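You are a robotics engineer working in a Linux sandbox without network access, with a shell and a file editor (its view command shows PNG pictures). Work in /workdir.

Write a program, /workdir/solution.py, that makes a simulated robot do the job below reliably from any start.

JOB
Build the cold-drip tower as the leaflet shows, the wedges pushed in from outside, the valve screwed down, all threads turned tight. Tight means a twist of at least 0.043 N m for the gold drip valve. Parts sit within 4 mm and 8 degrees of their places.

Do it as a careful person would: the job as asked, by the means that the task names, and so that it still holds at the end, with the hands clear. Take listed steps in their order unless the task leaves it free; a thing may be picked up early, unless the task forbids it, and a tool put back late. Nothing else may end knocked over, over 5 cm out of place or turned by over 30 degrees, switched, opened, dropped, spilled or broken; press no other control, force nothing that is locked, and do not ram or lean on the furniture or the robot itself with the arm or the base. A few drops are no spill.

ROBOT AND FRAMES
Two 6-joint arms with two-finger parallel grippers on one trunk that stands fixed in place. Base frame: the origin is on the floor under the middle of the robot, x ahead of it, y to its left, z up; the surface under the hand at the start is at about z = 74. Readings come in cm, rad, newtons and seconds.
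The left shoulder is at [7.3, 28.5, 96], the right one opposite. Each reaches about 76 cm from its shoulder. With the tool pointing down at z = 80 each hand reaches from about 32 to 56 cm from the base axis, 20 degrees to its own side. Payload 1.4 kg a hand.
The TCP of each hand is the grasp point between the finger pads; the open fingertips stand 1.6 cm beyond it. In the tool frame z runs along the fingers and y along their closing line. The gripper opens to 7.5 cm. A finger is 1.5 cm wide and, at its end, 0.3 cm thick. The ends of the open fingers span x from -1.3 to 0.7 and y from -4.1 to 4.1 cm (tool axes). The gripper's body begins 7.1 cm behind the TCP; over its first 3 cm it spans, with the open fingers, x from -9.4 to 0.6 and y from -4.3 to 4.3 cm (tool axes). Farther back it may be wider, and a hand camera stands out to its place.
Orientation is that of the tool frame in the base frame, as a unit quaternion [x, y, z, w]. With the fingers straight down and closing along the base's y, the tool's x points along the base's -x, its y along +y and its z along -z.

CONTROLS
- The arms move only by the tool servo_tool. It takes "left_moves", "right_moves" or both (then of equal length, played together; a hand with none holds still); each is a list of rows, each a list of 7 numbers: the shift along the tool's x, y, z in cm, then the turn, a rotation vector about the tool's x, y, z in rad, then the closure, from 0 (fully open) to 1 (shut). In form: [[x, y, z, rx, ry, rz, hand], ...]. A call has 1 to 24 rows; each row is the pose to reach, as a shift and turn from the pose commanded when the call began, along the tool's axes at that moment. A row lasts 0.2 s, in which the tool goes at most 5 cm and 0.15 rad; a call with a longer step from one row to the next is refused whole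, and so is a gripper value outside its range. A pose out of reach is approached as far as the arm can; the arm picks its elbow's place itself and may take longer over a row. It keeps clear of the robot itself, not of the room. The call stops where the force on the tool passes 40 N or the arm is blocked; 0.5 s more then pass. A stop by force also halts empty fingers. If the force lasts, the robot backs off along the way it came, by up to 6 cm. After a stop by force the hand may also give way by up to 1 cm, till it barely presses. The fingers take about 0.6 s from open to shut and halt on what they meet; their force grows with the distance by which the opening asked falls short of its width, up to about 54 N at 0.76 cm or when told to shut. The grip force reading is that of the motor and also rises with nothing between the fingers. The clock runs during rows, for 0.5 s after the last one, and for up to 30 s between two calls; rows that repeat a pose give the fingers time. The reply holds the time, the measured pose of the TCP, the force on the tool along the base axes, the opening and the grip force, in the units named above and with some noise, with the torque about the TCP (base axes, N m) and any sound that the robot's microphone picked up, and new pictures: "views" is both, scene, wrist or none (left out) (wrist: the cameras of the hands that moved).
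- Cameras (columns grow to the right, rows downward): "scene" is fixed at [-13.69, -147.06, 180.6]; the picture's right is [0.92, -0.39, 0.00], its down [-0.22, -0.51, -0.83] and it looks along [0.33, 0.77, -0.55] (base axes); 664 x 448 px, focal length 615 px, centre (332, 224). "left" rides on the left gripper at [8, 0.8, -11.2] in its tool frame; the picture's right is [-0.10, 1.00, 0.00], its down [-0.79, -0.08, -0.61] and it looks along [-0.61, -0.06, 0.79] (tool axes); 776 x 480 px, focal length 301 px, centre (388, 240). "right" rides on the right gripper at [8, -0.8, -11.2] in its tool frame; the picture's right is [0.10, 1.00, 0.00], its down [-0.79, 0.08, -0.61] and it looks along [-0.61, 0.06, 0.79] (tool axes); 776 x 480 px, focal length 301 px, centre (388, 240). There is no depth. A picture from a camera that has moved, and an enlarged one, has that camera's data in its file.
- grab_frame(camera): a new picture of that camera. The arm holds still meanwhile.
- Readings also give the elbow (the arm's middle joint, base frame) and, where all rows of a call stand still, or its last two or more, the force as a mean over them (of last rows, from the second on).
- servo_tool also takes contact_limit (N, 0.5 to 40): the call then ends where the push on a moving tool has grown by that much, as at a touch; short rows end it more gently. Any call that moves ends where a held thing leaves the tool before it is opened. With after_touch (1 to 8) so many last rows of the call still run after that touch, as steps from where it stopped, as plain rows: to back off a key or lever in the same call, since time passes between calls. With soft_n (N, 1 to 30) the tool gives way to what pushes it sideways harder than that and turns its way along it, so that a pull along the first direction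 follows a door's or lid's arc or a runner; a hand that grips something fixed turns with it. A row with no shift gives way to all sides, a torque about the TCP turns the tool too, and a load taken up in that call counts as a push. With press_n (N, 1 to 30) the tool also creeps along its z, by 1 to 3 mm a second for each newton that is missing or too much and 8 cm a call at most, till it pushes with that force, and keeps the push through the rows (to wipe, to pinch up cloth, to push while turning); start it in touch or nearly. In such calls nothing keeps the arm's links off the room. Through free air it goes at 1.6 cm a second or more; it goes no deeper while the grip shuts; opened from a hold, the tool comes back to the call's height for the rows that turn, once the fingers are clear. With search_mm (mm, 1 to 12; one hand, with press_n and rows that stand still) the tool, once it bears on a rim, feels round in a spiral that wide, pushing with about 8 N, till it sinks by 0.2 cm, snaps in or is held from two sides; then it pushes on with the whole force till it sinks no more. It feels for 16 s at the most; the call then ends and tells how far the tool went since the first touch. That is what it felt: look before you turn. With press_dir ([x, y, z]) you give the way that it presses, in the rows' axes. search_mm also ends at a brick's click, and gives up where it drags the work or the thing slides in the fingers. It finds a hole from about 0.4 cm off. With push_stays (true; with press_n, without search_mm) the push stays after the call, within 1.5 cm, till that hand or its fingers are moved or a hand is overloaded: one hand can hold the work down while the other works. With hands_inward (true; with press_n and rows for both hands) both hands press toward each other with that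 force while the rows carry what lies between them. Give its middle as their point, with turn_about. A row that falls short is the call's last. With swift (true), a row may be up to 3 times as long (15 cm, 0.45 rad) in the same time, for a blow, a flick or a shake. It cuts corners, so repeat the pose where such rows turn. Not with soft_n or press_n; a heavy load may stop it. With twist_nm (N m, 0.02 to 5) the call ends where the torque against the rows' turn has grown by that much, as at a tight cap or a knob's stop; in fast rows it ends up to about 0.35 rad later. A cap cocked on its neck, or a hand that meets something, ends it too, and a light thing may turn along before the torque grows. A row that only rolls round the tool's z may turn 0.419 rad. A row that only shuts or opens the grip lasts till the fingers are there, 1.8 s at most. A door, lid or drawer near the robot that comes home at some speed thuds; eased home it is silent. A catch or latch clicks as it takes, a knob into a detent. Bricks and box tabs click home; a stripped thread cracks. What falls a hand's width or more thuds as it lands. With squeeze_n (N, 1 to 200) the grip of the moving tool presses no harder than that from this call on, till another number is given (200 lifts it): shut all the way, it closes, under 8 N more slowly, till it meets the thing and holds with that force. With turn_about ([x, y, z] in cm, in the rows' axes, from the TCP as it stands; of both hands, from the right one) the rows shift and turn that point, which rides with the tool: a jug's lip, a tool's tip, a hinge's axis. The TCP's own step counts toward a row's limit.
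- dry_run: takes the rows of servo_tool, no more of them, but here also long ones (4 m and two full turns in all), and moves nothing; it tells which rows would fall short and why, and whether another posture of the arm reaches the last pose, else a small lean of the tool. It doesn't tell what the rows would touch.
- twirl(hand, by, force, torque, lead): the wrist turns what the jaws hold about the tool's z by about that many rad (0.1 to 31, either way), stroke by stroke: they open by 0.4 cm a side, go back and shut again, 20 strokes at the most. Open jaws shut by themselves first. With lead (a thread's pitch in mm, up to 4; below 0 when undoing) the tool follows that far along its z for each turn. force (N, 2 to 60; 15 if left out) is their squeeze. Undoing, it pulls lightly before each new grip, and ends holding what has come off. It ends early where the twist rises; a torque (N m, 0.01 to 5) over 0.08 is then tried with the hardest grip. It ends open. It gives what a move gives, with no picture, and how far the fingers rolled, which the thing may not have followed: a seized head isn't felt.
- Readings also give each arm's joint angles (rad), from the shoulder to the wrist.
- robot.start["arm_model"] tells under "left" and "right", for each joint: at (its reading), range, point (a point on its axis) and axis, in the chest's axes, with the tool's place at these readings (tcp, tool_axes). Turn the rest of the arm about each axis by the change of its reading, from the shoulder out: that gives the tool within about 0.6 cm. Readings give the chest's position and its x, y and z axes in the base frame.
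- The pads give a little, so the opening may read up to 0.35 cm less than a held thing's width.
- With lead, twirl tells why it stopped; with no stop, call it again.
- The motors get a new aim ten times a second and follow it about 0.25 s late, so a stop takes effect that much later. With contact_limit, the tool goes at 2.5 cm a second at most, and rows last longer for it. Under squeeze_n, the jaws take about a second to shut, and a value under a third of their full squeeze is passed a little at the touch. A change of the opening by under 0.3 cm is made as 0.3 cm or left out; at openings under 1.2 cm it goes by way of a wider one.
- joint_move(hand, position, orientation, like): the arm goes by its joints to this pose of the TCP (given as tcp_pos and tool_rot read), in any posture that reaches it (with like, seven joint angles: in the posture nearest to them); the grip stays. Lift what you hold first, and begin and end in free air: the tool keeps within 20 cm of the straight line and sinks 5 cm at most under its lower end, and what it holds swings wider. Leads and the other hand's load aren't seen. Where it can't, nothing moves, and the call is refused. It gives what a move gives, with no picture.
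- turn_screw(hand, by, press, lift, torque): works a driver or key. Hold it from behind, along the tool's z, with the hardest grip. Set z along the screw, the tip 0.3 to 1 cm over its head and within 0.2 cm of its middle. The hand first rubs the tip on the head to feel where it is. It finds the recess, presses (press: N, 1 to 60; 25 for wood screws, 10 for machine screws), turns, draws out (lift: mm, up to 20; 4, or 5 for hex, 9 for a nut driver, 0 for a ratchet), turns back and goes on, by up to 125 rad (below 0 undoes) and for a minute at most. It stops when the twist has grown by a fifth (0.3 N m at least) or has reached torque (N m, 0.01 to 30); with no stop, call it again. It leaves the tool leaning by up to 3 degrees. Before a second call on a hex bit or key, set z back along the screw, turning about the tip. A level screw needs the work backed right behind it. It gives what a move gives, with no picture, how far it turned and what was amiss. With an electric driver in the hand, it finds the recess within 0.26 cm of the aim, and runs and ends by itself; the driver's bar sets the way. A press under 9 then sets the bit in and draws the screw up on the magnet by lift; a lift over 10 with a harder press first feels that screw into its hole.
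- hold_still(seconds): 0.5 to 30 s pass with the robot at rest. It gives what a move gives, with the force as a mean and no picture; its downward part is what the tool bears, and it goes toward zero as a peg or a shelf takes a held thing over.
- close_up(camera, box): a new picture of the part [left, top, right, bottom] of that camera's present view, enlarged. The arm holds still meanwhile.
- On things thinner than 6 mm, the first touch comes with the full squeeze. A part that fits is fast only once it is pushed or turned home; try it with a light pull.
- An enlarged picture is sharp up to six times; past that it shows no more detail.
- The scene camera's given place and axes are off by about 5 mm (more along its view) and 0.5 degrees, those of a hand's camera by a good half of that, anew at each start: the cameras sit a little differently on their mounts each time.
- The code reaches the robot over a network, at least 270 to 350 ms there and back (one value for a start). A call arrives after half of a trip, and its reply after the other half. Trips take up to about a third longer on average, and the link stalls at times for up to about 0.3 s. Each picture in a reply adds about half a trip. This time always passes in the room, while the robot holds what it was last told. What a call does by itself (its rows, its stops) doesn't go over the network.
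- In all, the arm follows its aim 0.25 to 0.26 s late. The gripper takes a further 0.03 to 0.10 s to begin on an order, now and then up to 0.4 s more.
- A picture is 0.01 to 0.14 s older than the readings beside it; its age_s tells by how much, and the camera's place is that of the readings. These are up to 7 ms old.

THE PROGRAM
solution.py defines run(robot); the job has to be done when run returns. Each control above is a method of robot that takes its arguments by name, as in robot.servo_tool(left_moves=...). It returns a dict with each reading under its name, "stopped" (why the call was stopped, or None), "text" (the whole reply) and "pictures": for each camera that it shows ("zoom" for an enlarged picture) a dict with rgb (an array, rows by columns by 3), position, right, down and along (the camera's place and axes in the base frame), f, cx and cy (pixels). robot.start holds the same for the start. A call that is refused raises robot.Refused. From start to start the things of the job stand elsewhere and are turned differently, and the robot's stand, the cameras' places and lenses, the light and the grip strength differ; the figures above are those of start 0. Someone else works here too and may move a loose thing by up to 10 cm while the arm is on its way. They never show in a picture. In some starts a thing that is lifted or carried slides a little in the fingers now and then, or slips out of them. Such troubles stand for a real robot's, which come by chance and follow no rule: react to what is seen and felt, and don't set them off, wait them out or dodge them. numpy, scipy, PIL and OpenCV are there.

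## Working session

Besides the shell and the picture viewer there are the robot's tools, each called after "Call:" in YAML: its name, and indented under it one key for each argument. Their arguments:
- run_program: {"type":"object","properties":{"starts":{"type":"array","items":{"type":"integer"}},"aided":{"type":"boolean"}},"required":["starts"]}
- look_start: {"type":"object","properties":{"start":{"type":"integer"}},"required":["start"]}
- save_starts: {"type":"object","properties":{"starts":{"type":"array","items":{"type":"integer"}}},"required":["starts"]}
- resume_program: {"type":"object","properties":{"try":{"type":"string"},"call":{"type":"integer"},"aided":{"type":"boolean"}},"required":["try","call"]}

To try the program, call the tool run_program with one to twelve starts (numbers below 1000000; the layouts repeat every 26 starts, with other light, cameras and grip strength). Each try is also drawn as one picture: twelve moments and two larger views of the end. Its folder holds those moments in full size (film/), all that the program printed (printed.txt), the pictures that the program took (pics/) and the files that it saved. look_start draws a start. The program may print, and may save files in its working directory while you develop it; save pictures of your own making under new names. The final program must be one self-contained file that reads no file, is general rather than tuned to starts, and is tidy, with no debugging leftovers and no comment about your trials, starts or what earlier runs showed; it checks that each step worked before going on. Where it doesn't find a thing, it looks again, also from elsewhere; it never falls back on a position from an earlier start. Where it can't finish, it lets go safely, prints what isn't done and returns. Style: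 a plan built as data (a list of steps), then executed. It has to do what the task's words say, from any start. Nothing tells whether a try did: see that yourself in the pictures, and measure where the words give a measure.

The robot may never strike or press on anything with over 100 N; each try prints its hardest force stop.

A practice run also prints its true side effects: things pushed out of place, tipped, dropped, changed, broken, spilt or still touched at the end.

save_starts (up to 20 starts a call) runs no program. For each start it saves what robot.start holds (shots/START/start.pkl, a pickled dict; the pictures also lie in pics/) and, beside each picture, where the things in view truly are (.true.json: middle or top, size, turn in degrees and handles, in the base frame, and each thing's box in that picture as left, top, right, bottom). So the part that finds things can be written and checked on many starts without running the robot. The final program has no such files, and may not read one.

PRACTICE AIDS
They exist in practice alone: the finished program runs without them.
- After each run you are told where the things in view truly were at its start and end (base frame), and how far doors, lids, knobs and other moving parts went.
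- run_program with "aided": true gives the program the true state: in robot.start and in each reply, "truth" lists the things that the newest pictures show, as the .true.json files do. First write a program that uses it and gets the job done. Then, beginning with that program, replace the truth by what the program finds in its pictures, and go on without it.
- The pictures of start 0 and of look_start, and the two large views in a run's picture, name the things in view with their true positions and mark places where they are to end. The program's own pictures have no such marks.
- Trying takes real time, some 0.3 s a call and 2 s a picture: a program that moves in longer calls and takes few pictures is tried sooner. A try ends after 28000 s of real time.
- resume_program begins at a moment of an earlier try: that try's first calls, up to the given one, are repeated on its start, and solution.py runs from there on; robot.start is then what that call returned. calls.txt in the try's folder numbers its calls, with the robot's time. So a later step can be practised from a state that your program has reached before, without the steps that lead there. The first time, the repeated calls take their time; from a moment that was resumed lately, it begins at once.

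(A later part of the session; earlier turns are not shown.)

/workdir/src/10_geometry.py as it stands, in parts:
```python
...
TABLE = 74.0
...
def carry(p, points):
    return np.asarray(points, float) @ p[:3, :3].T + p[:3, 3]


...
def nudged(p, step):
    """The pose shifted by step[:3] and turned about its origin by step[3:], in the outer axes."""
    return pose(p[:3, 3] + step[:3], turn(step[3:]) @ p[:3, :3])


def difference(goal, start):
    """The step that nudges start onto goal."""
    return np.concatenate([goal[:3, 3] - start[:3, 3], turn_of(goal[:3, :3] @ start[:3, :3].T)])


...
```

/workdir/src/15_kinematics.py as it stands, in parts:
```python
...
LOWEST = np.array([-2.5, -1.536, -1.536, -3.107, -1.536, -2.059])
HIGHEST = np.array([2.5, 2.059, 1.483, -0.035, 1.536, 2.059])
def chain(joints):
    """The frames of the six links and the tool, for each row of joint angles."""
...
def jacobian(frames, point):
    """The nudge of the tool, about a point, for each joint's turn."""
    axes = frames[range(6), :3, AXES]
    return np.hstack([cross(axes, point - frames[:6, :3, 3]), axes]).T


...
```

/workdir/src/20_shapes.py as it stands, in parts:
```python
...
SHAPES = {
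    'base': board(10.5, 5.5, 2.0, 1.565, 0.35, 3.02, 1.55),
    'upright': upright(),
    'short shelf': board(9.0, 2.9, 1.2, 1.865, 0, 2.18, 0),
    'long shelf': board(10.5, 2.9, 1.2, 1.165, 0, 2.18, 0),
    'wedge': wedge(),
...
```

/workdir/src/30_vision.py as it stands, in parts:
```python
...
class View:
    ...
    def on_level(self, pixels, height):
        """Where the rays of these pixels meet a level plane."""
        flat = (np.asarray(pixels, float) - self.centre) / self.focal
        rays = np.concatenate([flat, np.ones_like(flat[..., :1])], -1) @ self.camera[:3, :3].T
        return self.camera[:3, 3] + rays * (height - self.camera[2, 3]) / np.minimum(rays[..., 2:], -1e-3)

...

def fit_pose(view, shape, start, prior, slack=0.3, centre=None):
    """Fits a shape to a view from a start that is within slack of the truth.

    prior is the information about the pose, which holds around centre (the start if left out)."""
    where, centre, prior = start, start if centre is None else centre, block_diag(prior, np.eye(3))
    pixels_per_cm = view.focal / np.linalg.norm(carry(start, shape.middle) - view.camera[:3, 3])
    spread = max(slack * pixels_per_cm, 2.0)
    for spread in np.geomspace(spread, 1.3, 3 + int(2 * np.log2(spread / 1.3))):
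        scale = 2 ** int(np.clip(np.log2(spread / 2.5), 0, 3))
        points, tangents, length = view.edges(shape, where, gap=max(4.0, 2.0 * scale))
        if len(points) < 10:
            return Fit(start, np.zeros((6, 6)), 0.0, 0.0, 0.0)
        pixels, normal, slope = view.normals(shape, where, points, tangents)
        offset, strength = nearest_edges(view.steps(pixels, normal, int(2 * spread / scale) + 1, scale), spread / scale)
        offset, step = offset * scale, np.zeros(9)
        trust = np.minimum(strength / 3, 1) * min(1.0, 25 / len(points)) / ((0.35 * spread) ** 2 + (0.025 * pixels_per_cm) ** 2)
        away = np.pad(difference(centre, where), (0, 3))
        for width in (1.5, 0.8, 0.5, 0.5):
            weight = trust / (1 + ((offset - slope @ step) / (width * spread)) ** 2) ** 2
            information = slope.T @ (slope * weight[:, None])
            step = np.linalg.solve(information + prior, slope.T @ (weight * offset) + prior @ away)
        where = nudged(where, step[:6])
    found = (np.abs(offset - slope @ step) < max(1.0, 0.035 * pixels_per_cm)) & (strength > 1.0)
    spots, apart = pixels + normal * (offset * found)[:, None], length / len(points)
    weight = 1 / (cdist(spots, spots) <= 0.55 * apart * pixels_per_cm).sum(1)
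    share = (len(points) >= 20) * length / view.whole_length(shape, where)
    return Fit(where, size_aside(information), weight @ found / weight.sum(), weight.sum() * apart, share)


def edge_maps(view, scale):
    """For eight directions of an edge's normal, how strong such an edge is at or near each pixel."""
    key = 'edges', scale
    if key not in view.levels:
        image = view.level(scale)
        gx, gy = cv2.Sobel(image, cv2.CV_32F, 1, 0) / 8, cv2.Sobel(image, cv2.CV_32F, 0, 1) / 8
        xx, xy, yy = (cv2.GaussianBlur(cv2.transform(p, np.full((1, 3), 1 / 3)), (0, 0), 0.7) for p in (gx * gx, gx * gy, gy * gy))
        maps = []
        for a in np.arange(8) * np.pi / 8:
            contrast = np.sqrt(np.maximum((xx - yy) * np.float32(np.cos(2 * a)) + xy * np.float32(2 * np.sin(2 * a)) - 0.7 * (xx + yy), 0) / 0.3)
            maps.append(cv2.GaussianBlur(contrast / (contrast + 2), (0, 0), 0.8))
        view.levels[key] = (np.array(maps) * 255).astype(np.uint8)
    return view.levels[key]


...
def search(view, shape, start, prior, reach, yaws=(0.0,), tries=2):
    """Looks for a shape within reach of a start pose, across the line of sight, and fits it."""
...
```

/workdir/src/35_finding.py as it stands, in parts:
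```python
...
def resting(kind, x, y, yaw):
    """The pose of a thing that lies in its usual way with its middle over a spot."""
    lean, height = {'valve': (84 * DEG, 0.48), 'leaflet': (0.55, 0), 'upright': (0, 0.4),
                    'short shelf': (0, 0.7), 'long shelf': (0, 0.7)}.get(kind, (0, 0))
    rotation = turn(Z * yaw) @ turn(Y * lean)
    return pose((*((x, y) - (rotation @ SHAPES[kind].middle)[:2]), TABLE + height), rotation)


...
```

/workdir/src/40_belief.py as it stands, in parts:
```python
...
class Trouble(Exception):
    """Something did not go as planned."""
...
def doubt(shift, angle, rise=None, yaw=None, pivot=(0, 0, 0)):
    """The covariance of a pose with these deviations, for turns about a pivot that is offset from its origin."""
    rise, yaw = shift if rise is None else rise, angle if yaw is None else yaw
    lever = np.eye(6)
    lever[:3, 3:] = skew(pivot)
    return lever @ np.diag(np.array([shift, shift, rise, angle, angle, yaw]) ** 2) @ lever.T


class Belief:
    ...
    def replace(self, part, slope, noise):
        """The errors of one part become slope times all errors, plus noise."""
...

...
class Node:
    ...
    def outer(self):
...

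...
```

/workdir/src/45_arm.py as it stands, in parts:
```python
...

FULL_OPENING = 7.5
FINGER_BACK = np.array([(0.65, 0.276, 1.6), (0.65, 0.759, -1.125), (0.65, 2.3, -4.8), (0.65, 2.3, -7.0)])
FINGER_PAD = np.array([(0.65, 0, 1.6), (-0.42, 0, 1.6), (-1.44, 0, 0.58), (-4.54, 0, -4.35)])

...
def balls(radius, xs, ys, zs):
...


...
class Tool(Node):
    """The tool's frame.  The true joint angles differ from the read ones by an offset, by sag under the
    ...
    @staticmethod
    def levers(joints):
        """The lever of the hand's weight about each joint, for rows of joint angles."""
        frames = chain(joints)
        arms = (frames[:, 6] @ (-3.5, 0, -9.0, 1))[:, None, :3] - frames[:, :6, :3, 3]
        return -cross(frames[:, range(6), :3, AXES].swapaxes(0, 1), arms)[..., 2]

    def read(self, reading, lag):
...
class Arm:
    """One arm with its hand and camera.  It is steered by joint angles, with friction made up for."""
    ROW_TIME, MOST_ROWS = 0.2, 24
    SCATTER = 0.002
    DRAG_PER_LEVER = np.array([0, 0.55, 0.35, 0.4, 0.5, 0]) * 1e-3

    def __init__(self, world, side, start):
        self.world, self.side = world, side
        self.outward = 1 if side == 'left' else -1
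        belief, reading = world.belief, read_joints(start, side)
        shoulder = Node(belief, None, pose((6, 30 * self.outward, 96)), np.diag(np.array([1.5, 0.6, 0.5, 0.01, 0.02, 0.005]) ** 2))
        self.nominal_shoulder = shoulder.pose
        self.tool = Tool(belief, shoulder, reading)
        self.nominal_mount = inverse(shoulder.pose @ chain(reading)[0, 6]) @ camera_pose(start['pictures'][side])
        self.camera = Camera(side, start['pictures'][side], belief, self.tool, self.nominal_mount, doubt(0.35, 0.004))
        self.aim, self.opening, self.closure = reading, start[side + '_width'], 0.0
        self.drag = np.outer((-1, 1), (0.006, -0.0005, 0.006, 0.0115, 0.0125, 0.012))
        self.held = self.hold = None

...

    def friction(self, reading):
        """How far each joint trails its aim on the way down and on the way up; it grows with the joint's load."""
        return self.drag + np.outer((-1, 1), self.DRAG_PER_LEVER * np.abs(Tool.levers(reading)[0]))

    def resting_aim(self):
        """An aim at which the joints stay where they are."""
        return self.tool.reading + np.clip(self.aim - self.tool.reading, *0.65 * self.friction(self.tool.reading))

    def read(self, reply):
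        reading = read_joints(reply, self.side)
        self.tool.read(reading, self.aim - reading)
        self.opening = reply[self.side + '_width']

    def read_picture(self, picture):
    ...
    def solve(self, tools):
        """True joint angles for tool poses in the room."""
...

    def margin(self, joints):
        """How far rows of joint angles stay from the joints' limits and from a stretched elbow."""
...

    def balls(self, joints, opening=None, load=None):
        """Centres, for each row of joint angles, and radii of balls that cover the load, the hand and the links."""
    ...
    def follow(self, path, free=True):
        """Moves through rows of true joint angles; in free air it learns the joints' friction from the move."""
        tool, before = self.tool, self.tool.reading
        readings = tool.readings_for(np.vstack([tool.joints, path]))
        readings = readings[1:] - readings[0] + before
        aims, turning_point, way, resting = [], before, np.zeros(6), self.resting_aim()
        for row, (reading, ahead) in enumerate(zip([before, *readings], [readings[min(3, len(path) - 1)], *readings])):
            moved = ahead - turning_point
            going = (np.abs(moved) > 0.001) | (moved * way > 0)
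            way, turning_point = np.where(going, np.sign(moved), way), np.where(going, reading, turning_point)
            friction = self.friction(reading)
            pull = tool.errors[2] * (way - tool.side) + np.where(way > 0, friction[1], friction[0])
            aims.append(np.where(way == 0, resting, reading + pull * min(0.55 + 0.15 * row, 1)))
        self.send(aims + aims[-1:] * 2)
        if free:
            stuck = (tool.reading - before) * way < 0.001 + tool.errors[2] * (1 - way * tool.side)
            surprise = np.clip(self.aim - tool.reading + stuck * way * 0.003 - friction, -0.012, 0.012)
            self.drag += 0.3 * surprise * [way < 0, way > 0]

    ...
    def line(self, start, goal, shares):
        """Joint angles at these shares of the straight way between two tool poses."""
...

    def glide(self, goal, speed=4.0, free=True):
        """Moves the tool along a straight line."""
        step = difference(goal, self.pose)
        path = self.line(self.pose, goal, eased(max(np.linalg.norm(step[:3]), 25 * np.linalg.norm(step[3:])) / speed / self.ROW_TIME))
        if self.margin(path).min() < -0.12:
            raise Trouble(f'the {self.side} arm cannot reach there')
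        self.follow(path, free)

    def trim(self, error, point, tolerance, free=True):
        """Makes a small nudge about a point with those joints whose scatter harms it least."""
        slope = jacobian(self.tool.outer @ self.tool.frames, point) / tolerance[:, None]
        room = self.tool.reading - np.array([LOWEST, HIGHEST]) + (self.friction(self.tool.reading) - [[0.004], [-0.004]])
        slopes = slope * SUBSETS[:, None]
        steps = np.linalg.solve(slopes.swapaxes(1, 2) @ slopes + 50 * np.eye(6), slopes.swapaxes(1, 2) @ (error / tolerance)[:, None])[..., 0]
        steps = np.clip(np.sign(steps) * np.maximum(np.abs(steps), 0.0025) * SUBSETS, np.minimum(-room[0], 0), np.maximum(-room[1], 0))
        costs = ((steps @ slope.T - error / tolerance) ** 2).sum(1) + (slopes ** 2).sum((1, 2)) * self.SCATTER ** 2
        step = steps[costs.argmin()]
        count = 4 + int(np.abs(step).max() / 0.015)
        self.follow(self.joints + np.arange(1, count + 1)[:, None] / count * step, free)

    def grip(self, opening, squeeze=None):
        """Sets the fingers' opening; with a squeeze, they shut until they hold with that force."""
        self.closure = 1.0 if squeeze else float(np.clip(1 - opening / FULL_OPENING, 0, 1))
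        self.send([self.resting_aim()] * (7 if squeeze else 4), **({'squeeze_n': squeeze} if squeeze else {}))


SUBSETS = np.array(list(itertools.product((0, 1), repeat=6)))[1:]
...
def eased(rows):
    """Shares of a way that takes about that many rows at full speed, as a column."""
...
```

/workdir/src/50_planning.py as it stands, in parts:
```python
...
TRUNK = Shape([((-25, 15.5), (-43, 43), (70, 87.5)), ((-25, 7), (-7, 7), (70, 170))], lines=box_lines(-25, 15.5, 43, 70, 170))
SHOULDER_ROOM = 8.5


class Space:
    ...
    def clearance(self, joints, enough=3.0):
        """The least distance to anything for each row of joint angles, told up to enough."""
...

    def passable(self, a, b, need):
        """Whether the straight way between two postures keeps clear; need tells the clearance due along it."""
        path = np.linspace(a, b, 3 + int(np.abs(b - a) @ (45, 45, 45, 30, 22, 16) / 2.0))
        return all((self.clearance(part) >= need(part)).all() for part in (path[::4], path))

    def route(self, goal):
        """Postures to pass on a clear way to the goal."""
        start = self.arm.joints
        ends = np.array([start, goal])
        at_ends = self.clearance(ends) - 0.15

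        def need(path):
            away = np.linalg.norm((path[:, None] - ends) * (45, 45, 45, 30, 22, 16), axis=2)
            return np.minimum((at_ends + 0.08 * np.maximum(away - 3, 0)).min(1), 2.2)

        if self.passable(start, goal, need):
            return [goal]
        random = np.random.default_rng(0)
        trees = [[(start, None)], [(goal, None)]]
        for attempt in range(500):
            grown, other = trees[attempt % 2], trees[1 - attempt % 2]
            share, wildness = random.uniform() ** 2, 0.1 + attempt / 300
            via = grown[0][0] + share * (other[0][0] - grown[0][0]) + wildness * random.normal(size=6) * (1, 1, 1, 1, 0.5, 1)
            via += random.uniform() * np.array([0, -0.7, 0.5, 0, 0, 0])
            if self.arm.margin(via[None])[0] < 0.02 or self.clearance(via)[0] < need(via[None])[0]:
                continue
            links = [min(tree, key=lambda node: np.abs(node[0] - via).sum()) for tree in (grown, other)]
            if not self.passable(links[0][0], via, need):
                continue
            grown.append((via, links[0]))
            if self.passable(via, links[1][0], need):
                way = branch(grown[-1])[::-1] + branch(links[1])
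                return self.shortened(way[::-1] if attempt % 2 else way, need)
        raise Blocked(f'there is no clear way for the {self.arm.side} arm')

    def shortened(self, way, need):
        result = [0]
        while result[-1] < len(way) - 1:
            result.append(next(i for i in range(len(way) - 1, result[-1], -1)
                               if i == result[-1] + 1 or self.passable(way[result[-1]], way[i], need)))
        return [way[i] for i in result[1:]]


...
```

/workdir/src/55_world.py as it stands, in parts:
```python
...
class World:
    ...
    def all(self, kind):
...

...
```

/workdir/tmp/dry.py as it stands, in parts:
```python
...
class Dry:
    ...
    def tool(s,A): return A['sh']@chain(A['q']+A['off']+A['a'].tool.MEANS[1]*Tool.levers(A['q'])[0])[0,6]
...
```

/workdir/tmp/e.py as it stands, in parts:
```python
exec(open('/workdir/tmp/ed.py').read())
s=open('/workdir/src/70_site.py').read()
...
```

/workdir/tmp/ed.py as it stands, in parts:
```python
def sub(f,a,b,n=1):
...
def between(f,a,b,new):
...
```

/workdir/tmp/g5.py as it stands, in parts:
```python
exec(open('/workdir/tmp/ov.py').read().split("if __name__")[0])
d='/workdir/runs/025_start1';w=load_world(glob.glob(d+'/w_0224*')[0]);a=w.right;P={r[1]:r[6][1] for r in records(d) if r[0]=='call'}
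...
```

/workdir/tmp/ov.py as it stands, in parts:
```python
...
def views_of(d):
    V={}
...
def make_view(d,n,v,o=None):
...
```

```bash
cd /workdir && cat tmp/ed.py && cat > tmp/e1.py <<'EOF'
exec(open('/workdir/tmp/ed.py').read())
f='src/45_arm.py'
sub(f,'''    def levers(joints):
        """The lever of the hand's weight about each joint, for rows of joint angles."""
        frames = chain(joints)
        arms = (frames[:, 6] @ (-3.5, 0, -9.0, 1))[:, None, :3] - frames[:, :6, :3, 3]''','''    def levers(joints, point=(-3.5, 0, -9.0)):
        """The lever about each joint of a weight at a point of the tool (the hand's own if left out), for rows of joint angles."""
        frames = chain(joints)
        arms = (frames[:, 6] @ (*point, 1))[:, None, :3] - frames[:, :6, :3, 3]''')
sub(f,'''    DRAG_PER_LEVER = np.array([0, 0.55, 0.35, 0.4, 0.5, 0]) * 1e-3
''','''    DRAG = np.array([(-6, -3, -9, -11.5, -12.5, -12), (6, -4, 3, 11.5, 12.5, 12)]) * 1e-3
    DRAG_PER_LEVER = np.array([0, 0.55, 0.35, 0.4, 0.5, 0]) * 1e-3
    STIFFNESS = np.array([8000, 8000, 8000, 1000, 1000, 1000])
''')
sub(f,'''        self.drag = np.outer((-1, 1), (0.006, -0.0005, 0.006, 0.0115, 0.0125, 0.012))
''','''        self.drag = self.DRAG.copy()
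''')
between(f,'''    def friction(self, reading):''','''    def read(self, reply):''','''    def friction(self, reading):
        """How far each joint trails its aim on the way down and on the way up; it grows with the joint's load."""
        band = self.drag + np.outer((-1, 1), self.DRAG_PER_LEVER * np.abs(Tool.levers(reading)[0]))
        if self.held:
            band -= WEIGHTS.get(self.held.kind, 0.2) * Tool.levers(reading, carry(self.held.local, self.held.shape.middle)) / self.STIFFNESS
        return band

    def resting_aim(self):
        """An aim at which the joints stay where they are."""
        band = self.friction(self.tool.reading)
        return self.tool.reading + np.clip(self.aim - self.tool.reading, *(0.65 * band + 0.35 * band.mean(0)))

''')
sub(f,'''            aims.append(np.where(way == 0, resting, reading + pull * min(0.55 + 0.15 * row, 1)))''','''            aims.append(np.where(way == 0, resting, reading + pull + (friction.mean(0) - pull) * max(0.45 - 0.15 * row, 0)))''')
sub(f,'''            self.drag += 0.3 * surprise * [way < 0, way > 0]''','''            self.drag = np.clip(self.drag + 0.3 * surprise * [way < 0, way > 0], self.DRAG - 0.012, self.DRAG + 0.012)''')
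between(f,'''    def glide(self, goal, speed=4.0, free=True):''','''    def trim(self''','''    def glide(self, goal, speed=4.0, free=True):
        """Moves the tool along a straight line, in pieces of which each makes up for the error of the last."""
        start, step = self.pose, difference(goal, self.pose)
        length = max(np.linalg.norm(step[:3]), 25 * np.linalg.norm(step[3:]))
        if self.margin(self.line(start, goal, np.linspace(0.1, 1, 10))).min() < -0.12:
            raise Trouble(f'the {self.side} arm cannot reach there')
        pieces = int(length / 7) + 1
        for share in np.arange(1, pieces + 1) / pieces:
            self.follow(self.line(self.pose, nudged(start, step * share), eased(length / pieces / speed / self.ROW_TIME)), free)

    def jog(self, step, free=True):
        """Turns the joints by small angles."""
        count = 4 + int(np.abs(step).max() / 0.015)
        self.follow(self.joints + np.arange(1, count + 1)[:, None] / count * step, free)

''')
between(f,'''    def trim(self''','''    def grip(self''','''    def trim(self, error, point, weights, free=True):
        """Makes a small nudge about a point with those joints whose scatter harms it least, as the weights judge an error."""
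        slope, error = weights @ jacobian(self.tool.outer @ self.tool.frames, point), weights @ error
        room = self.tool.reading - np.array([LOWEST, HIGHEST]) + (self.friction(self.tool.reading) - [[0.004], [-0.004]])
        slopes = slope * SUBSETS[:, None]
        steps = np.linalg.solve(slopes.swapaxes(1, 2) @ slopes + 50 * np.eye(6), slopes.swapaxes(1, 2) @ error[:, None])[..., 0]
        steps = np.clip(np.sign(steps) * np.maximum(np.abs(steps), 0.0025) * SUBSETS, np.minimum(-room[0], 0), np.maximum(-room[1], 0))
        costs = ((steps @ slope.T - error) ** 2).sum(1) + (slopes ** 2).sum((1, 2)) * self.SCATTER ** 2
        self.jog(steps[costs.argmin()], free)

''')
sub(f,'''FULL_OPENING = 7.5
''','''FULL_OPENING = 7.5
WEIGHTS = {'base': 2.6, 'upright': 0.65, 'carafe': 0.6, 'short shelf': 0.5, 'long shelf': 0.55, 'brewing glass': 0.45, 'blue glass': 0.5}
''')
f='src/50_planning.py'
between(f,'''    def passable(self''','''        if self.passable(start, goal, need):''','''    def height(self, joints):
        """How far the lowest point is above the table, for each row of joint angles."""
        centres, radii = self.arm.balls(joints, self.opening, self.load)
        return (centres[..., 2] - radii).min(1) - TABLE

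    def passable(self, a, b, clear):
        """Whether all postures on the straight way between two are clear."""
        path = np.linspace(a, b, 3 + int(np.abs(b - a) @ JOINT_LEVERS / 2.0))
        return clear(path[::4]) and clear(path)

    def route(self, goal):
        """Postures to pass on a way to the goal that keeps clear of what is known, and above what may not be."""
        start = self.arm.joints
        ends = np.array([start, goal])
        room, height = self.clearance(ends) - 0.15, self.height(ends) - 0.3

        def clear(path):
            away = np.linalg.norm((path[:, None] - ends) * JOINT_LEVERS, axis=2)
            return ((self.height(path) >= np.minimum((height + 0.2 * np.maximum(away - 8, 0)).min(1), CRUISING_HEIGHT)).all()
                    and (self.clearance(path) >= np.minimum((room + 0.08 * np.maximum(away - 3, 0)).min(1), 2.2)).all())

''')
s=open(f).read()
s=s.replace("goal, need)","goal, clear)").replace("via, need)","via, clear)").replace("[0], need)","[0], clear)").replace("way, need)","way, clear)").replace("way[i], need)","way[i], clear)")
s=s.replace("self.clearance(via)[0] < need(via[None])[0]:","not clear(via[None]):")
s=s.replace("SHOULDER_ROOM = 8.5\n","SHOULDER_ROOM, CRUISING_HEIGHT = 8.5, 9.0\nJOINT_LEVERS = np.array([45, 45, 45, 30, 22, 16])\n")
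open(f,'w').write(s)
EOF
python3 tmp/e1.py; grep -n "need" src/50_planning.py; cat tmp/f4.py; cat tmp/lw.py; grep SNAP runs/025_start0/log.txt
```

```text
def sub(f,a,b,n=1):
    p='/workdir/src/'+f;s=open(p).read()
    assert s.count(a)>=1,(f,a[:60]);assert n!=1 or s.count(a)==1,('many',f,a[:60])
    open(p,'w').write(s.replace(a,b))
def between(f,a,b,new):
    p='/workdir/src/'+f;s=open(p).read();i=s.index(a);j=s.index(b,i+1) if b else len(s)
    open(p,'w').write(s[:i]+new+s[j:])
37:    def passable(self, a, b, need):
38:        """Whether the straight way between two postures keeps clear; need tells the clearance due along it."""
40:        return all((self.clearance(part) >= need(part)).all() for part in (path[::4], path))
48:        def need(path):
52:        if self.passable(start, goal, need):
61:            if self.arm.margin(via[None])[0] < 0.02 or self.clearance(via)[0] < need(via[None])[0]:
64:            if not self.passable(links[0][0], via, need):
67:            if self.passable(via, links[1][0], need):
69:                return self.shortened(way[::-1] if attempt % 2 else way, need)
72:    def shortened(self, way, need):
76:                               if i == result[-1] + 1 or self.passable(way[result[-1]], way[i], need)))
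exec(open('/workdir/tmp/lw.py').read())
S={}
for run in sys.argv[1:]:
    for r in records('/workdir/runs/'+run):
        if r[0]=='obs' and r[3] is not None: S.setdefault(r[2],[]).append(r[6][2])
for k,v in S.items(): print('%-14s'%k,len(v),np.round(np.percentile(v,[0,2,10,50,90]),2))
exec(open('/workdir/tmp/fake.py').read())
exec(open('/workdir/exp/h.py').read().split("def note")[0])
def records(d):
    out=[];f=open(d+'/obs.pkl','rb')
    while True:
        try: out.append(pickle.load(f))
        except Exception: return out
def truth_of(n): return [(NAMES[t['name']],np.array(t['centre']),t) for t in layout(n%26) if t['name'] in NAMES]
 122  135.6 SNAP look over the table cpu 25
 167  218.8 SNAP set the base cpu 37
 243  322.2 SNAP first upright cpu 41
 323  423.7 SNAP second upright cpu 44
 368  502.2 SNAP dish cpu 48
 428  593.4 SNAP carafe cpu 51
 476  687.8 SNAP collar cpu 54
 592  823.4 SNAP short shelf cpu 62
 645  914.1 SNAP brewing glass cpu 67
 699 1001.4 SNAP basket cpu 72
 749 1088.0 SNAP spreader cpu 76
 810 1175.1 SNAP long shelf cpu 80
 820 1201.5 SNAP first wedge cpu 81Traceback (most recent call last):
  File "/workdir/tmp/e1.py", line 3, in <module>
    sub(f,'''    def levers(joints):
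    ~~~^^^^^^^^^^^^^^^^^^^^^^^^^^^^^
            """The lever of the hand's weight about each joint, for rows of joint angles."""
            ^^^^^^^^^^^^^^^^^^^^^^^^^^^^^^^^^^^^^^^^^^^^^^^^^^^^^^^^^^^^^^^^^^^^^^^^^^^^^^^^
    ...<3 lines>...
            frames = chain(joints)
            ^^^^^^^^^^^^^^^^^^^^^^
            arms = (frames[:, 6] @ (*point, 1))[:, None, :3] - frames[:, :6, :3, 3]''')
            ^^^^^^^^^^^^^^^^^^^^^^^^^^^^^^^^^^^^^^^^^^^^^^^^^^^^^^^^^^^^^^^^^^^^^^^^^^^
  File "<string>", line 2, in sub
FileNotFoundError: [Errno 2] No such file or directory: '/workdir/src/src/45_arm.py'
```

```bash
cd /workdir && cat > tmp/ed.py <<'EOF'
def _p(f): return f if f.startswith('/') else '/workdir/'+f if '/' in f else '/workdir/src/'+f
def sub(f,a,b,n=1):
    p=_p(f);s=open(p).read()
    assert s.count(a)>=1,(f,a[:60]);assert n!=1 or s.count(a)==1,('many',f,a[:60])
    open(p,'w').write(s.replace(a,b))
def between(f,a,b,new):
    p=_p(f);s=open(p).read();i=s.index(a);j=s.index(b,i+1) if b else len(s)
    open(p,'w').write(s[:i]+new+s[j:])
EOF
python3 tmp/e1.py; grep -n "need" src/50_planning.py; cat tmp/ov.py; cat tmp/dry.py; sed -n 1,60p tmp/fake.py | head -40; grep -n "def " dev.py
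```

```text
"""ov.py RUN n1 n2 ... : overlays of the fits made on the pictures of these calls (green seen, red not, yellow out of sight)"""
exec(open('/workdir/tmp/lw.py').read())
FILES={}
def pic_of(d,n):
    F=FILES[d,n];return json.load(open(F[:-3]+'json')),np.array(Image.open(F).convert('RGB'))
def views_of(d):
    V={}
    for r in records(d):
        if r[0]=='view': V[r[1]]=dict(cam=r[2],mask=r[3],balls=r[4],obs=[])
        if r[0]=='obs': V[r[1]]['obs'].append(r[2:])
    F=sorted(glob.glob(d+'/pics/*.png'),key=lambda f:int(os.path.basename(f).split('_')[0]));FILES.update({(d,n):f for n,f in zip(sorted(V)[::-1],F[::-1])})
    return V
def make_view(d,n,v,o=None):
    p,im=pic_of(d,n);view=View({**p,'rgb':im},o[2] if o else np.eye(4));view.mask=cv2.imdecode(v['mask'],0);view.balls=v['balls'].astype(float)
    if o: view.solids=[(SHAPES[k],T.astype(float)) for k,T in o[6]]
    return view
def overlay(d,n,v,width=520):
    view=make_view(d,n,v);im=view.rgb.astype(float);im=(np.clip(im/np.percentile(im,99.5),0,1)**.7*255).astype(np.uint8);s=width/im.shape[1];im=cv2.resize(im,None,fx=s,fy=s,interpolation=cv2.INTER_AREA)
    for o in {o[0]+str(np.round(o[3][:2,3]/3)):o for o in v['obs']}.values():
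        view=make_view(d,n,v,o);T=o[4][0];P=view.project(carry(T,view.edges(SHAPES[o[0]],T,gap=6/s)[0]))[0]
        for u in P: cv2.circle(im,tuple((((u+.5)*s-.5)*16).astype(int).tolist()),12,{True:(0,255,0),False:(255,0,0),None:(255,255,0)}[o[1]],-1,cv2.LINE_AA,4)
    cv2.putText(im,'%d %s '%(n,v['cam'])+' '.join('%s%d'%(o[0][:3],o[4][2]*100) for o in v['obs'][:5]),(3,12),0,.42,(255,255,0),1,cv2.LINE_AA);return im
if __name__=='__main__':
    d=glob.glob('/workdir/runs/*'+sys.argv[1])[0];V=views_of(d);N=[min(V,key=lambda k:abs(k-int(n))) for n in sys.argv[2:]]
    sheet([overlay(d,n,V[n],776 if len(N)<3 else 600 if len(N)<5 else 480) for n in N],2 if len(N)<5 else 3)
"""dry sim: kinematics with friction, synthetic fits, no contacts"""
exec(open('/workdir/tmp/fake.py').read())
exec(open('/workdir/exp/h.py').read())
import copy
class Dry:
    class Refused(Exception):pass
    def __init__(s,w,seed=0):
        s.w=w;s.rng=np.random.default_rng(seed);s.t=0;s.n=0;s.true={t:t.pose for t in w.things};s.low=(9,'')
        s.A={a.side:dict(a=a,aim=a.aim.copy(),q=a.tool.reading.copy(),w=a.opening,off=a.tool.errors[0]+s.rng.normal(size=6)*.004,sh=a.tool.outer,held=None,mount=a.camera.local) for a in w.arms}
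    def tool(s,A): return A['sh']@chain(A['q']+A['off']+A['a'].tool.MEANS[1]*Tool.levers(A['q'])[0])[0,6]
    def reply(s):
        r={'stopped':None,'time':s.t}
        for k,A in s.A.items():
            g=1 if k=='right' else -1;raw=A['q']*(g,1,1,1,-g,-g)+np.pi/2*np.array([0,0,1,1,1,0]);r[k+'_joint angles']=np.insert(raw,2,0);r[k+'_width']=A['w'];r[k+'_force']=[0,0,0];r[k+'_torque']=[0,0,0]
        return r
    def joint_move(s,hand,**k): s.A[hand]['aim']=s.A[hand]['q'].copy();s.t+=1;return s.reply()
    def hold_still(s,seconds): s.t+=seconds;return s.reply()
    def servo_tool(s,left_moves=None,right_moves=None,**k):
        for side,rows in (('left',left_moves),('right',right_moves)):
            if rows is None: continue
            A=s.A[side];T0=chain(A['aim'])[0,6];prev=np.eye(4);band=np.array([6,-.5,6,11.5,12.5,12])*1e-3+Arm.DRAG_PER_LEVER*np.abs(Tool.levers(A['q'])[0]);s.t+=.2*len(rows)+.85;assert len(rows)<=24
            for r in rows:
                M=pose(r[:3],turn(r[3:6]));d=difference(M,prev);prev=M;assert np.linalg.norm(d[:3])<=5 and np.linalg.norm(d[3:])<=.15,d
                A['aim']=joints_for(T0@M);assert np.isfinite(A['aim']).all()
                q=np.clip(A['q'],A['aim']-band,A['aim']+band);A['q']=q+(np.abs(q-A['q'])>1e-4)*s.rng.normal(size=6)*.001*(r is rows[-1] or r is rows[-3])
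                if A['held']: s.true[A['held'][0]]=s.tool(A)@A['held'][1]
            c=rows[-1][6];T=s.tool(A)
            if c<1: A['w']=7.5*(1-c);A['held']=None
            elif not A['held']:
                t=min(s.true,key=lambda t:t.shape.distance(carry(inverse(s.true[t])@T,PAD[None]))[0]+9*(t.kind not in GRASPS));A['held']=(t,inverse(T)@s.true[t]);A['w']=min(GRASPS[t.kind],key=lambda g:np.abs(g.tool[2,3]-(inverse(s.true[t])@T)[2,3])).width-.1
        return s.reply()
    def pic(s,camera,box=None):
        s.t+=.45;s.n+=1;cam=s.w.scene if camera=='scene' else s.A[camera]['a'].camera;p=dict(cam.lens);H,W=p['rgb'].shape[:2]
        if camera!='scene':
            A=s.A[camera];C=A['a'].nominal_shoulder@chain(A['q'])[0,6]@A['a'].nominal_mount;p.update(position=C[:3,3],right=C[:3,0],down=C[:3,1],along=C[:3,2])
        if box: z=W/(box[2]-box[0]);p.update(f=p['f']*z,cx=(p['cx']-box[0])*z,cy=(p['cy']-box[1])*z)
        return p
    def grab_frame(s,camera): return {'pictures':{camera:s.pic(camera)}}
    def close_up(s,camera,box): return {'pictures':{'zoom':s.pic(camera,box)}}
def dry_fit(w,view,shape,where,cov,thing=None):
    R=w.robot;view.camera=view.source.pose;view.solids=[(t.shape,t.pose) for t in w.things if t is not thing];prior=np.linalg.inv(cov+1e-8*np.eye(6))
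    A=R.A.get(view.source.name);C=R.tool(A)@A['mount'] if A else view.camera;seen=view.camera@inverse(C)@R.true[thing]
    if shape.round: seen=seen@turns_of(thing.kind)[0]@flat_pose(0,0,yaw_of(inverse(seen)@where),0)
    else: seen=min(seen@turns_of(thing.kind),key=lambda p:np.linalg.norm(difference(p,where)))
    P,T,L=view.edges(shape,where)
    if len(P)<10: f=Fit(where,np.zeros((6,6)),0,0,0)
    else:
        S=view.normals(shape,where,P,T)[2];ppc=view.focal/np.linalg.norm(carry(where,shape.middle)-view.camera[:3,3]);I=size_aside(S.T@S*min(1,25/len(P))/(.2+(.025*ppc)**2))
        f=Fit(nudged(where,np.linalg.solve(I+prior,I@difference(seen,where))),I,.9,L,(len(P)>=20)*L/view.whole_length(shape,where))
    _S['fit']=f;_S['cov']=cov;return f,prior
World.fit=dry_fit;World.search_with=lambda w,c:None
def dry(n,only=None,log=None):
    w=load_world('/workdir/tmp/W/%s.pkl'%n);w.placed={};w.last_seen={}
    for a in w.arms: a.hold=None
    R=w.robot=Dry(w);_S.update(log=open('/workdir/tmp/dry%s.txt'%n,'w'),n=0);globals()['snapshot']=lambda w,tag:note('SNAP',tag,'cpu %.0f'%time.process_time());t0=time.time();bad=[]
    for i,st in enumerate(PLAN):
        if i and (only is None or i in only):
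            if not carry_out(w,st): bad.append(st.name);break
    return '%s: robot %.0fs pics %d cpu %.0fs %s'%(n,R.t,R.n,time.time()-t0,bad)
if __name__=='__main__':
    from multiprocessing import Pool
    np.set_printoptions(suppress=True,linewidth=200)
    if len(sys.argv)==2: print(dry(sys.argv[1]))
    else:
        with Pool(2) as p:
            for r in p.imap(dry,sys.argv[1:]): print(r,flush=True)
exec(open('/workdir/dev.py').read())
def layout(s):
    D={}
    for ss in (s,s+26):
      for c in ('scene','left','right'):
        f=f'/workdir/shots/{ss}/pics/000_{c}.true.json'
        if os.path.exists(f):
          for t in json.load(open(f))['things']: D[(t['name'],tuple(t['centre']))]=t
      break
    return list(D.values())
dec=lambda p:{**p,'rgb':cv2.imdecode(p['rgb'],1)}
class Fake:
    class Refused(Exception):pass
    def __init__(s,n):
        s.start,s.out=pickle.load(open(f'/workdir/runs/016_start{n}/log.pkl','rb'));s.n=0;s.truth=[(NAMES[t['name']],np.array(t['centre']),t) for t in layout(n) if t['name'] in NAMES]
    def goto(s,w,i):
        o=s.o=s.out[i];s.whole=dec(o['whole']);H,W=s.whole['rgb'].shape[:2];k=s.k=4 if o['cam']=='scene' else 3
        s.big=cv2.resize(s.whole['rgb'],(W*k,H*k),interpolation=cv2.INTER_CUBIC)
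        for b,z in o['tiles']:
            z=dec(z);r=s.whole['f']*k/z['f'];M=np.array([[r,0,s.whole['cx']*k-.5-r*(z['cx']-.5)],[0,r,s.whole['cy']*k-.5-r*(z['cy']-.5)]])
            M[:,2]-=np.array(b[:2])*k
            t=cv2.warpAffine(z['rgb'],M,((b[2]-b[0])*k,(b[3]-b[1])*k),flags=cv2.INTER_CUBIC,borderMode=cv2.BORDER_REPLICATE)
            ref=s.whole['rgb'][b[1]:b[3],b[0]:b[2]].astype(float);sm=cv2.resize(t,ref.shape[1::-1],interpolation=cv2.INTER_AREA).astype(float)
            g=np.median(((ref+1)/(sm+1)).reshape(-1,3),0)
            s.big[b[1]*k:b[3]*k,b[0]*k:b[2]*k]=np.clip(t*g,0,255)
        for a,aim in zip(w.arms,o['aim']):
            a.aim=aim.copy()
            if a.side==o['cam']: a.read_picture(s.whole)
            else: a.tool.read(aim-np.array([a.outward*.007,-.014,.014,0,0,0]),np.zeros(6))
    def grab_frame(s,camera):
        s.n+=1;return {**s.o['r'],'pictures':{camera:s.whole}}
    def close_up(s,camera,box):
        s.n+=1;H,W=s.whole['rgb'].shape[:2];z=W/(box[2]-box[0]);h=round((box[3]-box[1])*z);k=s.k
        im=cv2.resize(s.big[box[1]*k:box[3]*k,box[0]*k:box[2]*k],(W,h),interpolation=cv2.INTER_AREA if z<k else cv2.INTER_CUBIC)
        return {'pictures':{'zoom':{**s.whole,'rgb':im,'f':s.whole['f']*z,'cx':(s.whole['cx']-box[0])*z,'cy':(s.whole['cy']-box[1])*z}}}
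def report(w,R):
    o=[]
    for t in w.things:
        c=[np.linalg.norm(t.middle-m) for k,m,_ in R.truth if k==t.kind]
        o.append('%s%s'%(t.kind[:7],'' if not c else ' %.1f'%min(c) if min(c)<3 else ' WRONG(%.0f,%.0f)'%tuple(t.middle[:2])))
7:def true_pose(t):
14:def cam_of(p):
16:def draw(view,items,crop=True,size=None,gain=True,im=None):
29:def sheet(ims,cols,name='tmp/v.png'):
33:def plot(series,w=400,h=220,title='',ylim=None,dots=True):
```

```bash
cd /workdir && cat > tmp/n1.py <<'EOF'
exec(open('/workdir/tmp/ov.py').read().split("if __name__")[0])
src=open('/workdir/src/30_vision.py').read();i=src.index('def fit_pose');j=src.index('def edge_maps')
exec(src[i:j].replace("found = (np.abs","globals()['LAST']=(np.abs(offset - slope @ step) < max(1.0, 0.035 * pixels_per_cm),strength);found = (np.abs"))
def grain(view):
    r=np.random.default_rng(0);px=r.uniform(8,view.size-8,(400,2));a=r.uniform(0,6.3,400)
    return np.median(view.steps(px,np.column_stack([np.cos(a),np.sin(a)]),0,1))
for run in sys.argv[1:]:
    d='/workdir/runs/'+run;V=views_of(d);T={};D={};G=[];rng=np.random.default_rng(0)
    for n in sorted(V)[::2]:
        if not V[n]['obs']: continue
        view=make_view(d,n,V[n]);g=grain(view);G.append((V[n]['cam'],g))
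        for o in V[n]['obs'][:3]:
            if not o[1] or o[4][3]<3: continue
            view.camera=o[2];view.solids=[(SHAPES[k],P.astype(float)) for k,P in o[6]];prior=np.linalg.inv(o[5]+1e-8*np.eye(6))
            f=fit_pose(view,SHAPES[o[0]],o[4][0],prior,0.05)
            if f.length: T.setdefault(o[0],[]).append([(LAST[0]&(LAST[1]>max(1,k*g))).mean() for k in (0,1.5,2,2.5,3)])
            for kind in ('wedge','brewing glass'):
                spot=view.on_level(rng.uniform(.2,.8,2)*view.size,74)
                if min(np.linalg.norm((P[:2,3]-spot[:2]))-s.radius for s,P in view.solids+[(SHAPES[o[0]],o[3])])<4 or not 24<spot[0]<70 or abs(spot[1])>55: continue
                W=resting(kind,*spot[:2],0);f=search(view,SHAPES[kind],W,np.linalg.inv(doubt(1,.1)),2.)
                f=fit_pose(view,SHAPES[kind],f.pose,np.linalg.inv(doubt(1,.1)),0.05)
                if f.length>3: D.setdefault(kind,[]).append([(LAST[0]&(LAST[1]>max(1,k*g))).mean() for k in (0,1.5,2,2.5,3)])
    print(run,{c:np.round(np.percentile([g for k,g in G if k==c],[10,50,90]),2).tolist() for c in {k for k,g in G}})
    for k,v in T.items():
        if k in('wedge','brewing glass','carafe','basket','spreader','collar','upright','blue glass'): print('  %-14s'%k,len(v),np.round(np.percentile(v,10,axis=0),2),np.round(np.percentile(v,50,axis=0),2))
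    for k,v in D.items(): print('  decoy %-8s'%k[:8],len(v),np.round(np.percentile(v,90,axis=0),2),np.round(np.max(v,axis=0),2))
EOF
python3 tmp/n1.py 025_start0 025_start1
```

```text
025_start0 {'left': [0.18, 0.32, 0.42], 'right': [0.46, 0.59, 0.66]}
  collar         10 [0.65 0.65 0.65 0.65 0.65] [0.83 0.83 0.83 0.83 0.83]
  basket         23 [0.55 0.55 0.55 0.55 0.54] [0.71 0.71 0.7  0.69 0.67]
  upright        97 [0.8  0.8  0.79 0.78 0.77] [0.95 0.95 0.95 0.95 0.95]
  carafe         21 [0.75 0.75 0.75 0.75 0.74] [0.83 0.83 0.83 0.8  0.78]
  brewing glass  20 [0.5  0.5  0.5  0.47 0.44] [0.64 0.64 0.64 0.62 0.59]
  spreader       12 [0.82 0.82 0.82 0.81 0.79] [0.86 0.86 0.86 0.85 0.82]
  wedge          1 [0.77 0.77 0.77 0.77 0.77] [0.77 0.77 0.77 0.77 0.77]
  decoy wedge    15 [0.64 0.64 0.61 0.57 0.56] [0.68 0.68 0.63 0.62 0.59]
  decoy brewing  15 [0.53 0.53 0.52 0.49 0.42] [0.6  0.6  0.59 0.57 0.56]
025_start1 {'left': [0.21, 0.24, 0.4], 'right': [0.41, 0.44, 0.51]}
  basket         4 [0.76 0.76 0.76 0.76 0.76] [0.85 0.85 0.85 0.85 0.85]
  upright        30 [0.85 0.85 0.85 0.85 0.84] [0.89 0.89 0.89 0.88 0.88]
```

```bash
cd /workdir && cat > tmp/n2.py <<'EOF'
exec(open('/workdir/tmp/n1.py').read().split("for run in")[0])
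d='/workdir/runs/025_start0';V=views_of(d);ims=[]
for n in sorted(V):
    if n<810: continue
    view=make_view(d,n,V[n]);g=grain(view)
    for o in V[n]['obs']:
        if o[0]!='wedge': continue
        view.camera=o[2];view.solids=[(SHAPES[k],P.astype(float)) for k,P in o[6]];prior=np.linalg.inv(o[5]+1e-8*np.eye(6))
        f=fit_pose(view,SHAPES[o[0]],o[4][0],prior,0.05);print(n,o[1],round(g,2),round(o[4][2],2),np.round([(LAST[0]&(LAST[1]>max(1,k*g))).mean() for k in (0,1.5,2,2.5,3)],2))
        if not o[1]:
          for kind in ('wedge','brewing glass','carafe'):
            W=resting(kind,*o[3][:2,3],0);f=search(view,SHAPES[kind],W,np.linalg.inv(doubt(1,.1)),1.5);f=fit_pose(view,SHAPES[kind],f.pose,np.linalg.inv(doubt(1,.1)),0.05)
            print('    ',kind,round(f.support,2),np.round([(LAST[0]&(LAST[1]>max(1,k*g))).mean() for k in (0,1.5,2,2.5,3)],2))
EOF
python3 tmp/n2.py
```

```text
816 True 0.66 0.9 [0.91 0.91 0.91 0.91 0.91]
817 True 0.37 0.77 [0.77 0.77 0.77 0.77 0.77]
819 False 0.44 0.44 [0.44 0.44 0.44 0.41 0.32]
     wedge 0.45 [0.45 0.45 0.45 0.39 0.24]
     brewing glass 0.3 [0.3  0.3  0.3  0.25 0.13]
     carafe 0.29 [0.29 0.29 0.29 0.22 0.12]
819 False 0.44 0.43 [0.45 0.45 0.45 0.4  0.28]
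     wedge 0.45 [0.45 0.45 0.45 0.39 0.24]
     brewing glass 0.3 [0.3  0.3  0.3  0.25 0.13]
     carafe 0.29 [0.29 0.29 0.29 0.22 0.12]
819 False 0.44 0.49 [0.57 0.57 0.57 0.51 0.41]
     wedge 0.45 [0.45 0.45 0.45 0.39 0.24]
     brewing glass 0.3 [0.3  0.3  0.3  0.25 0.13]
     carafe 0.29 [0.29 0.29 0.29 0.22 0.12]
```

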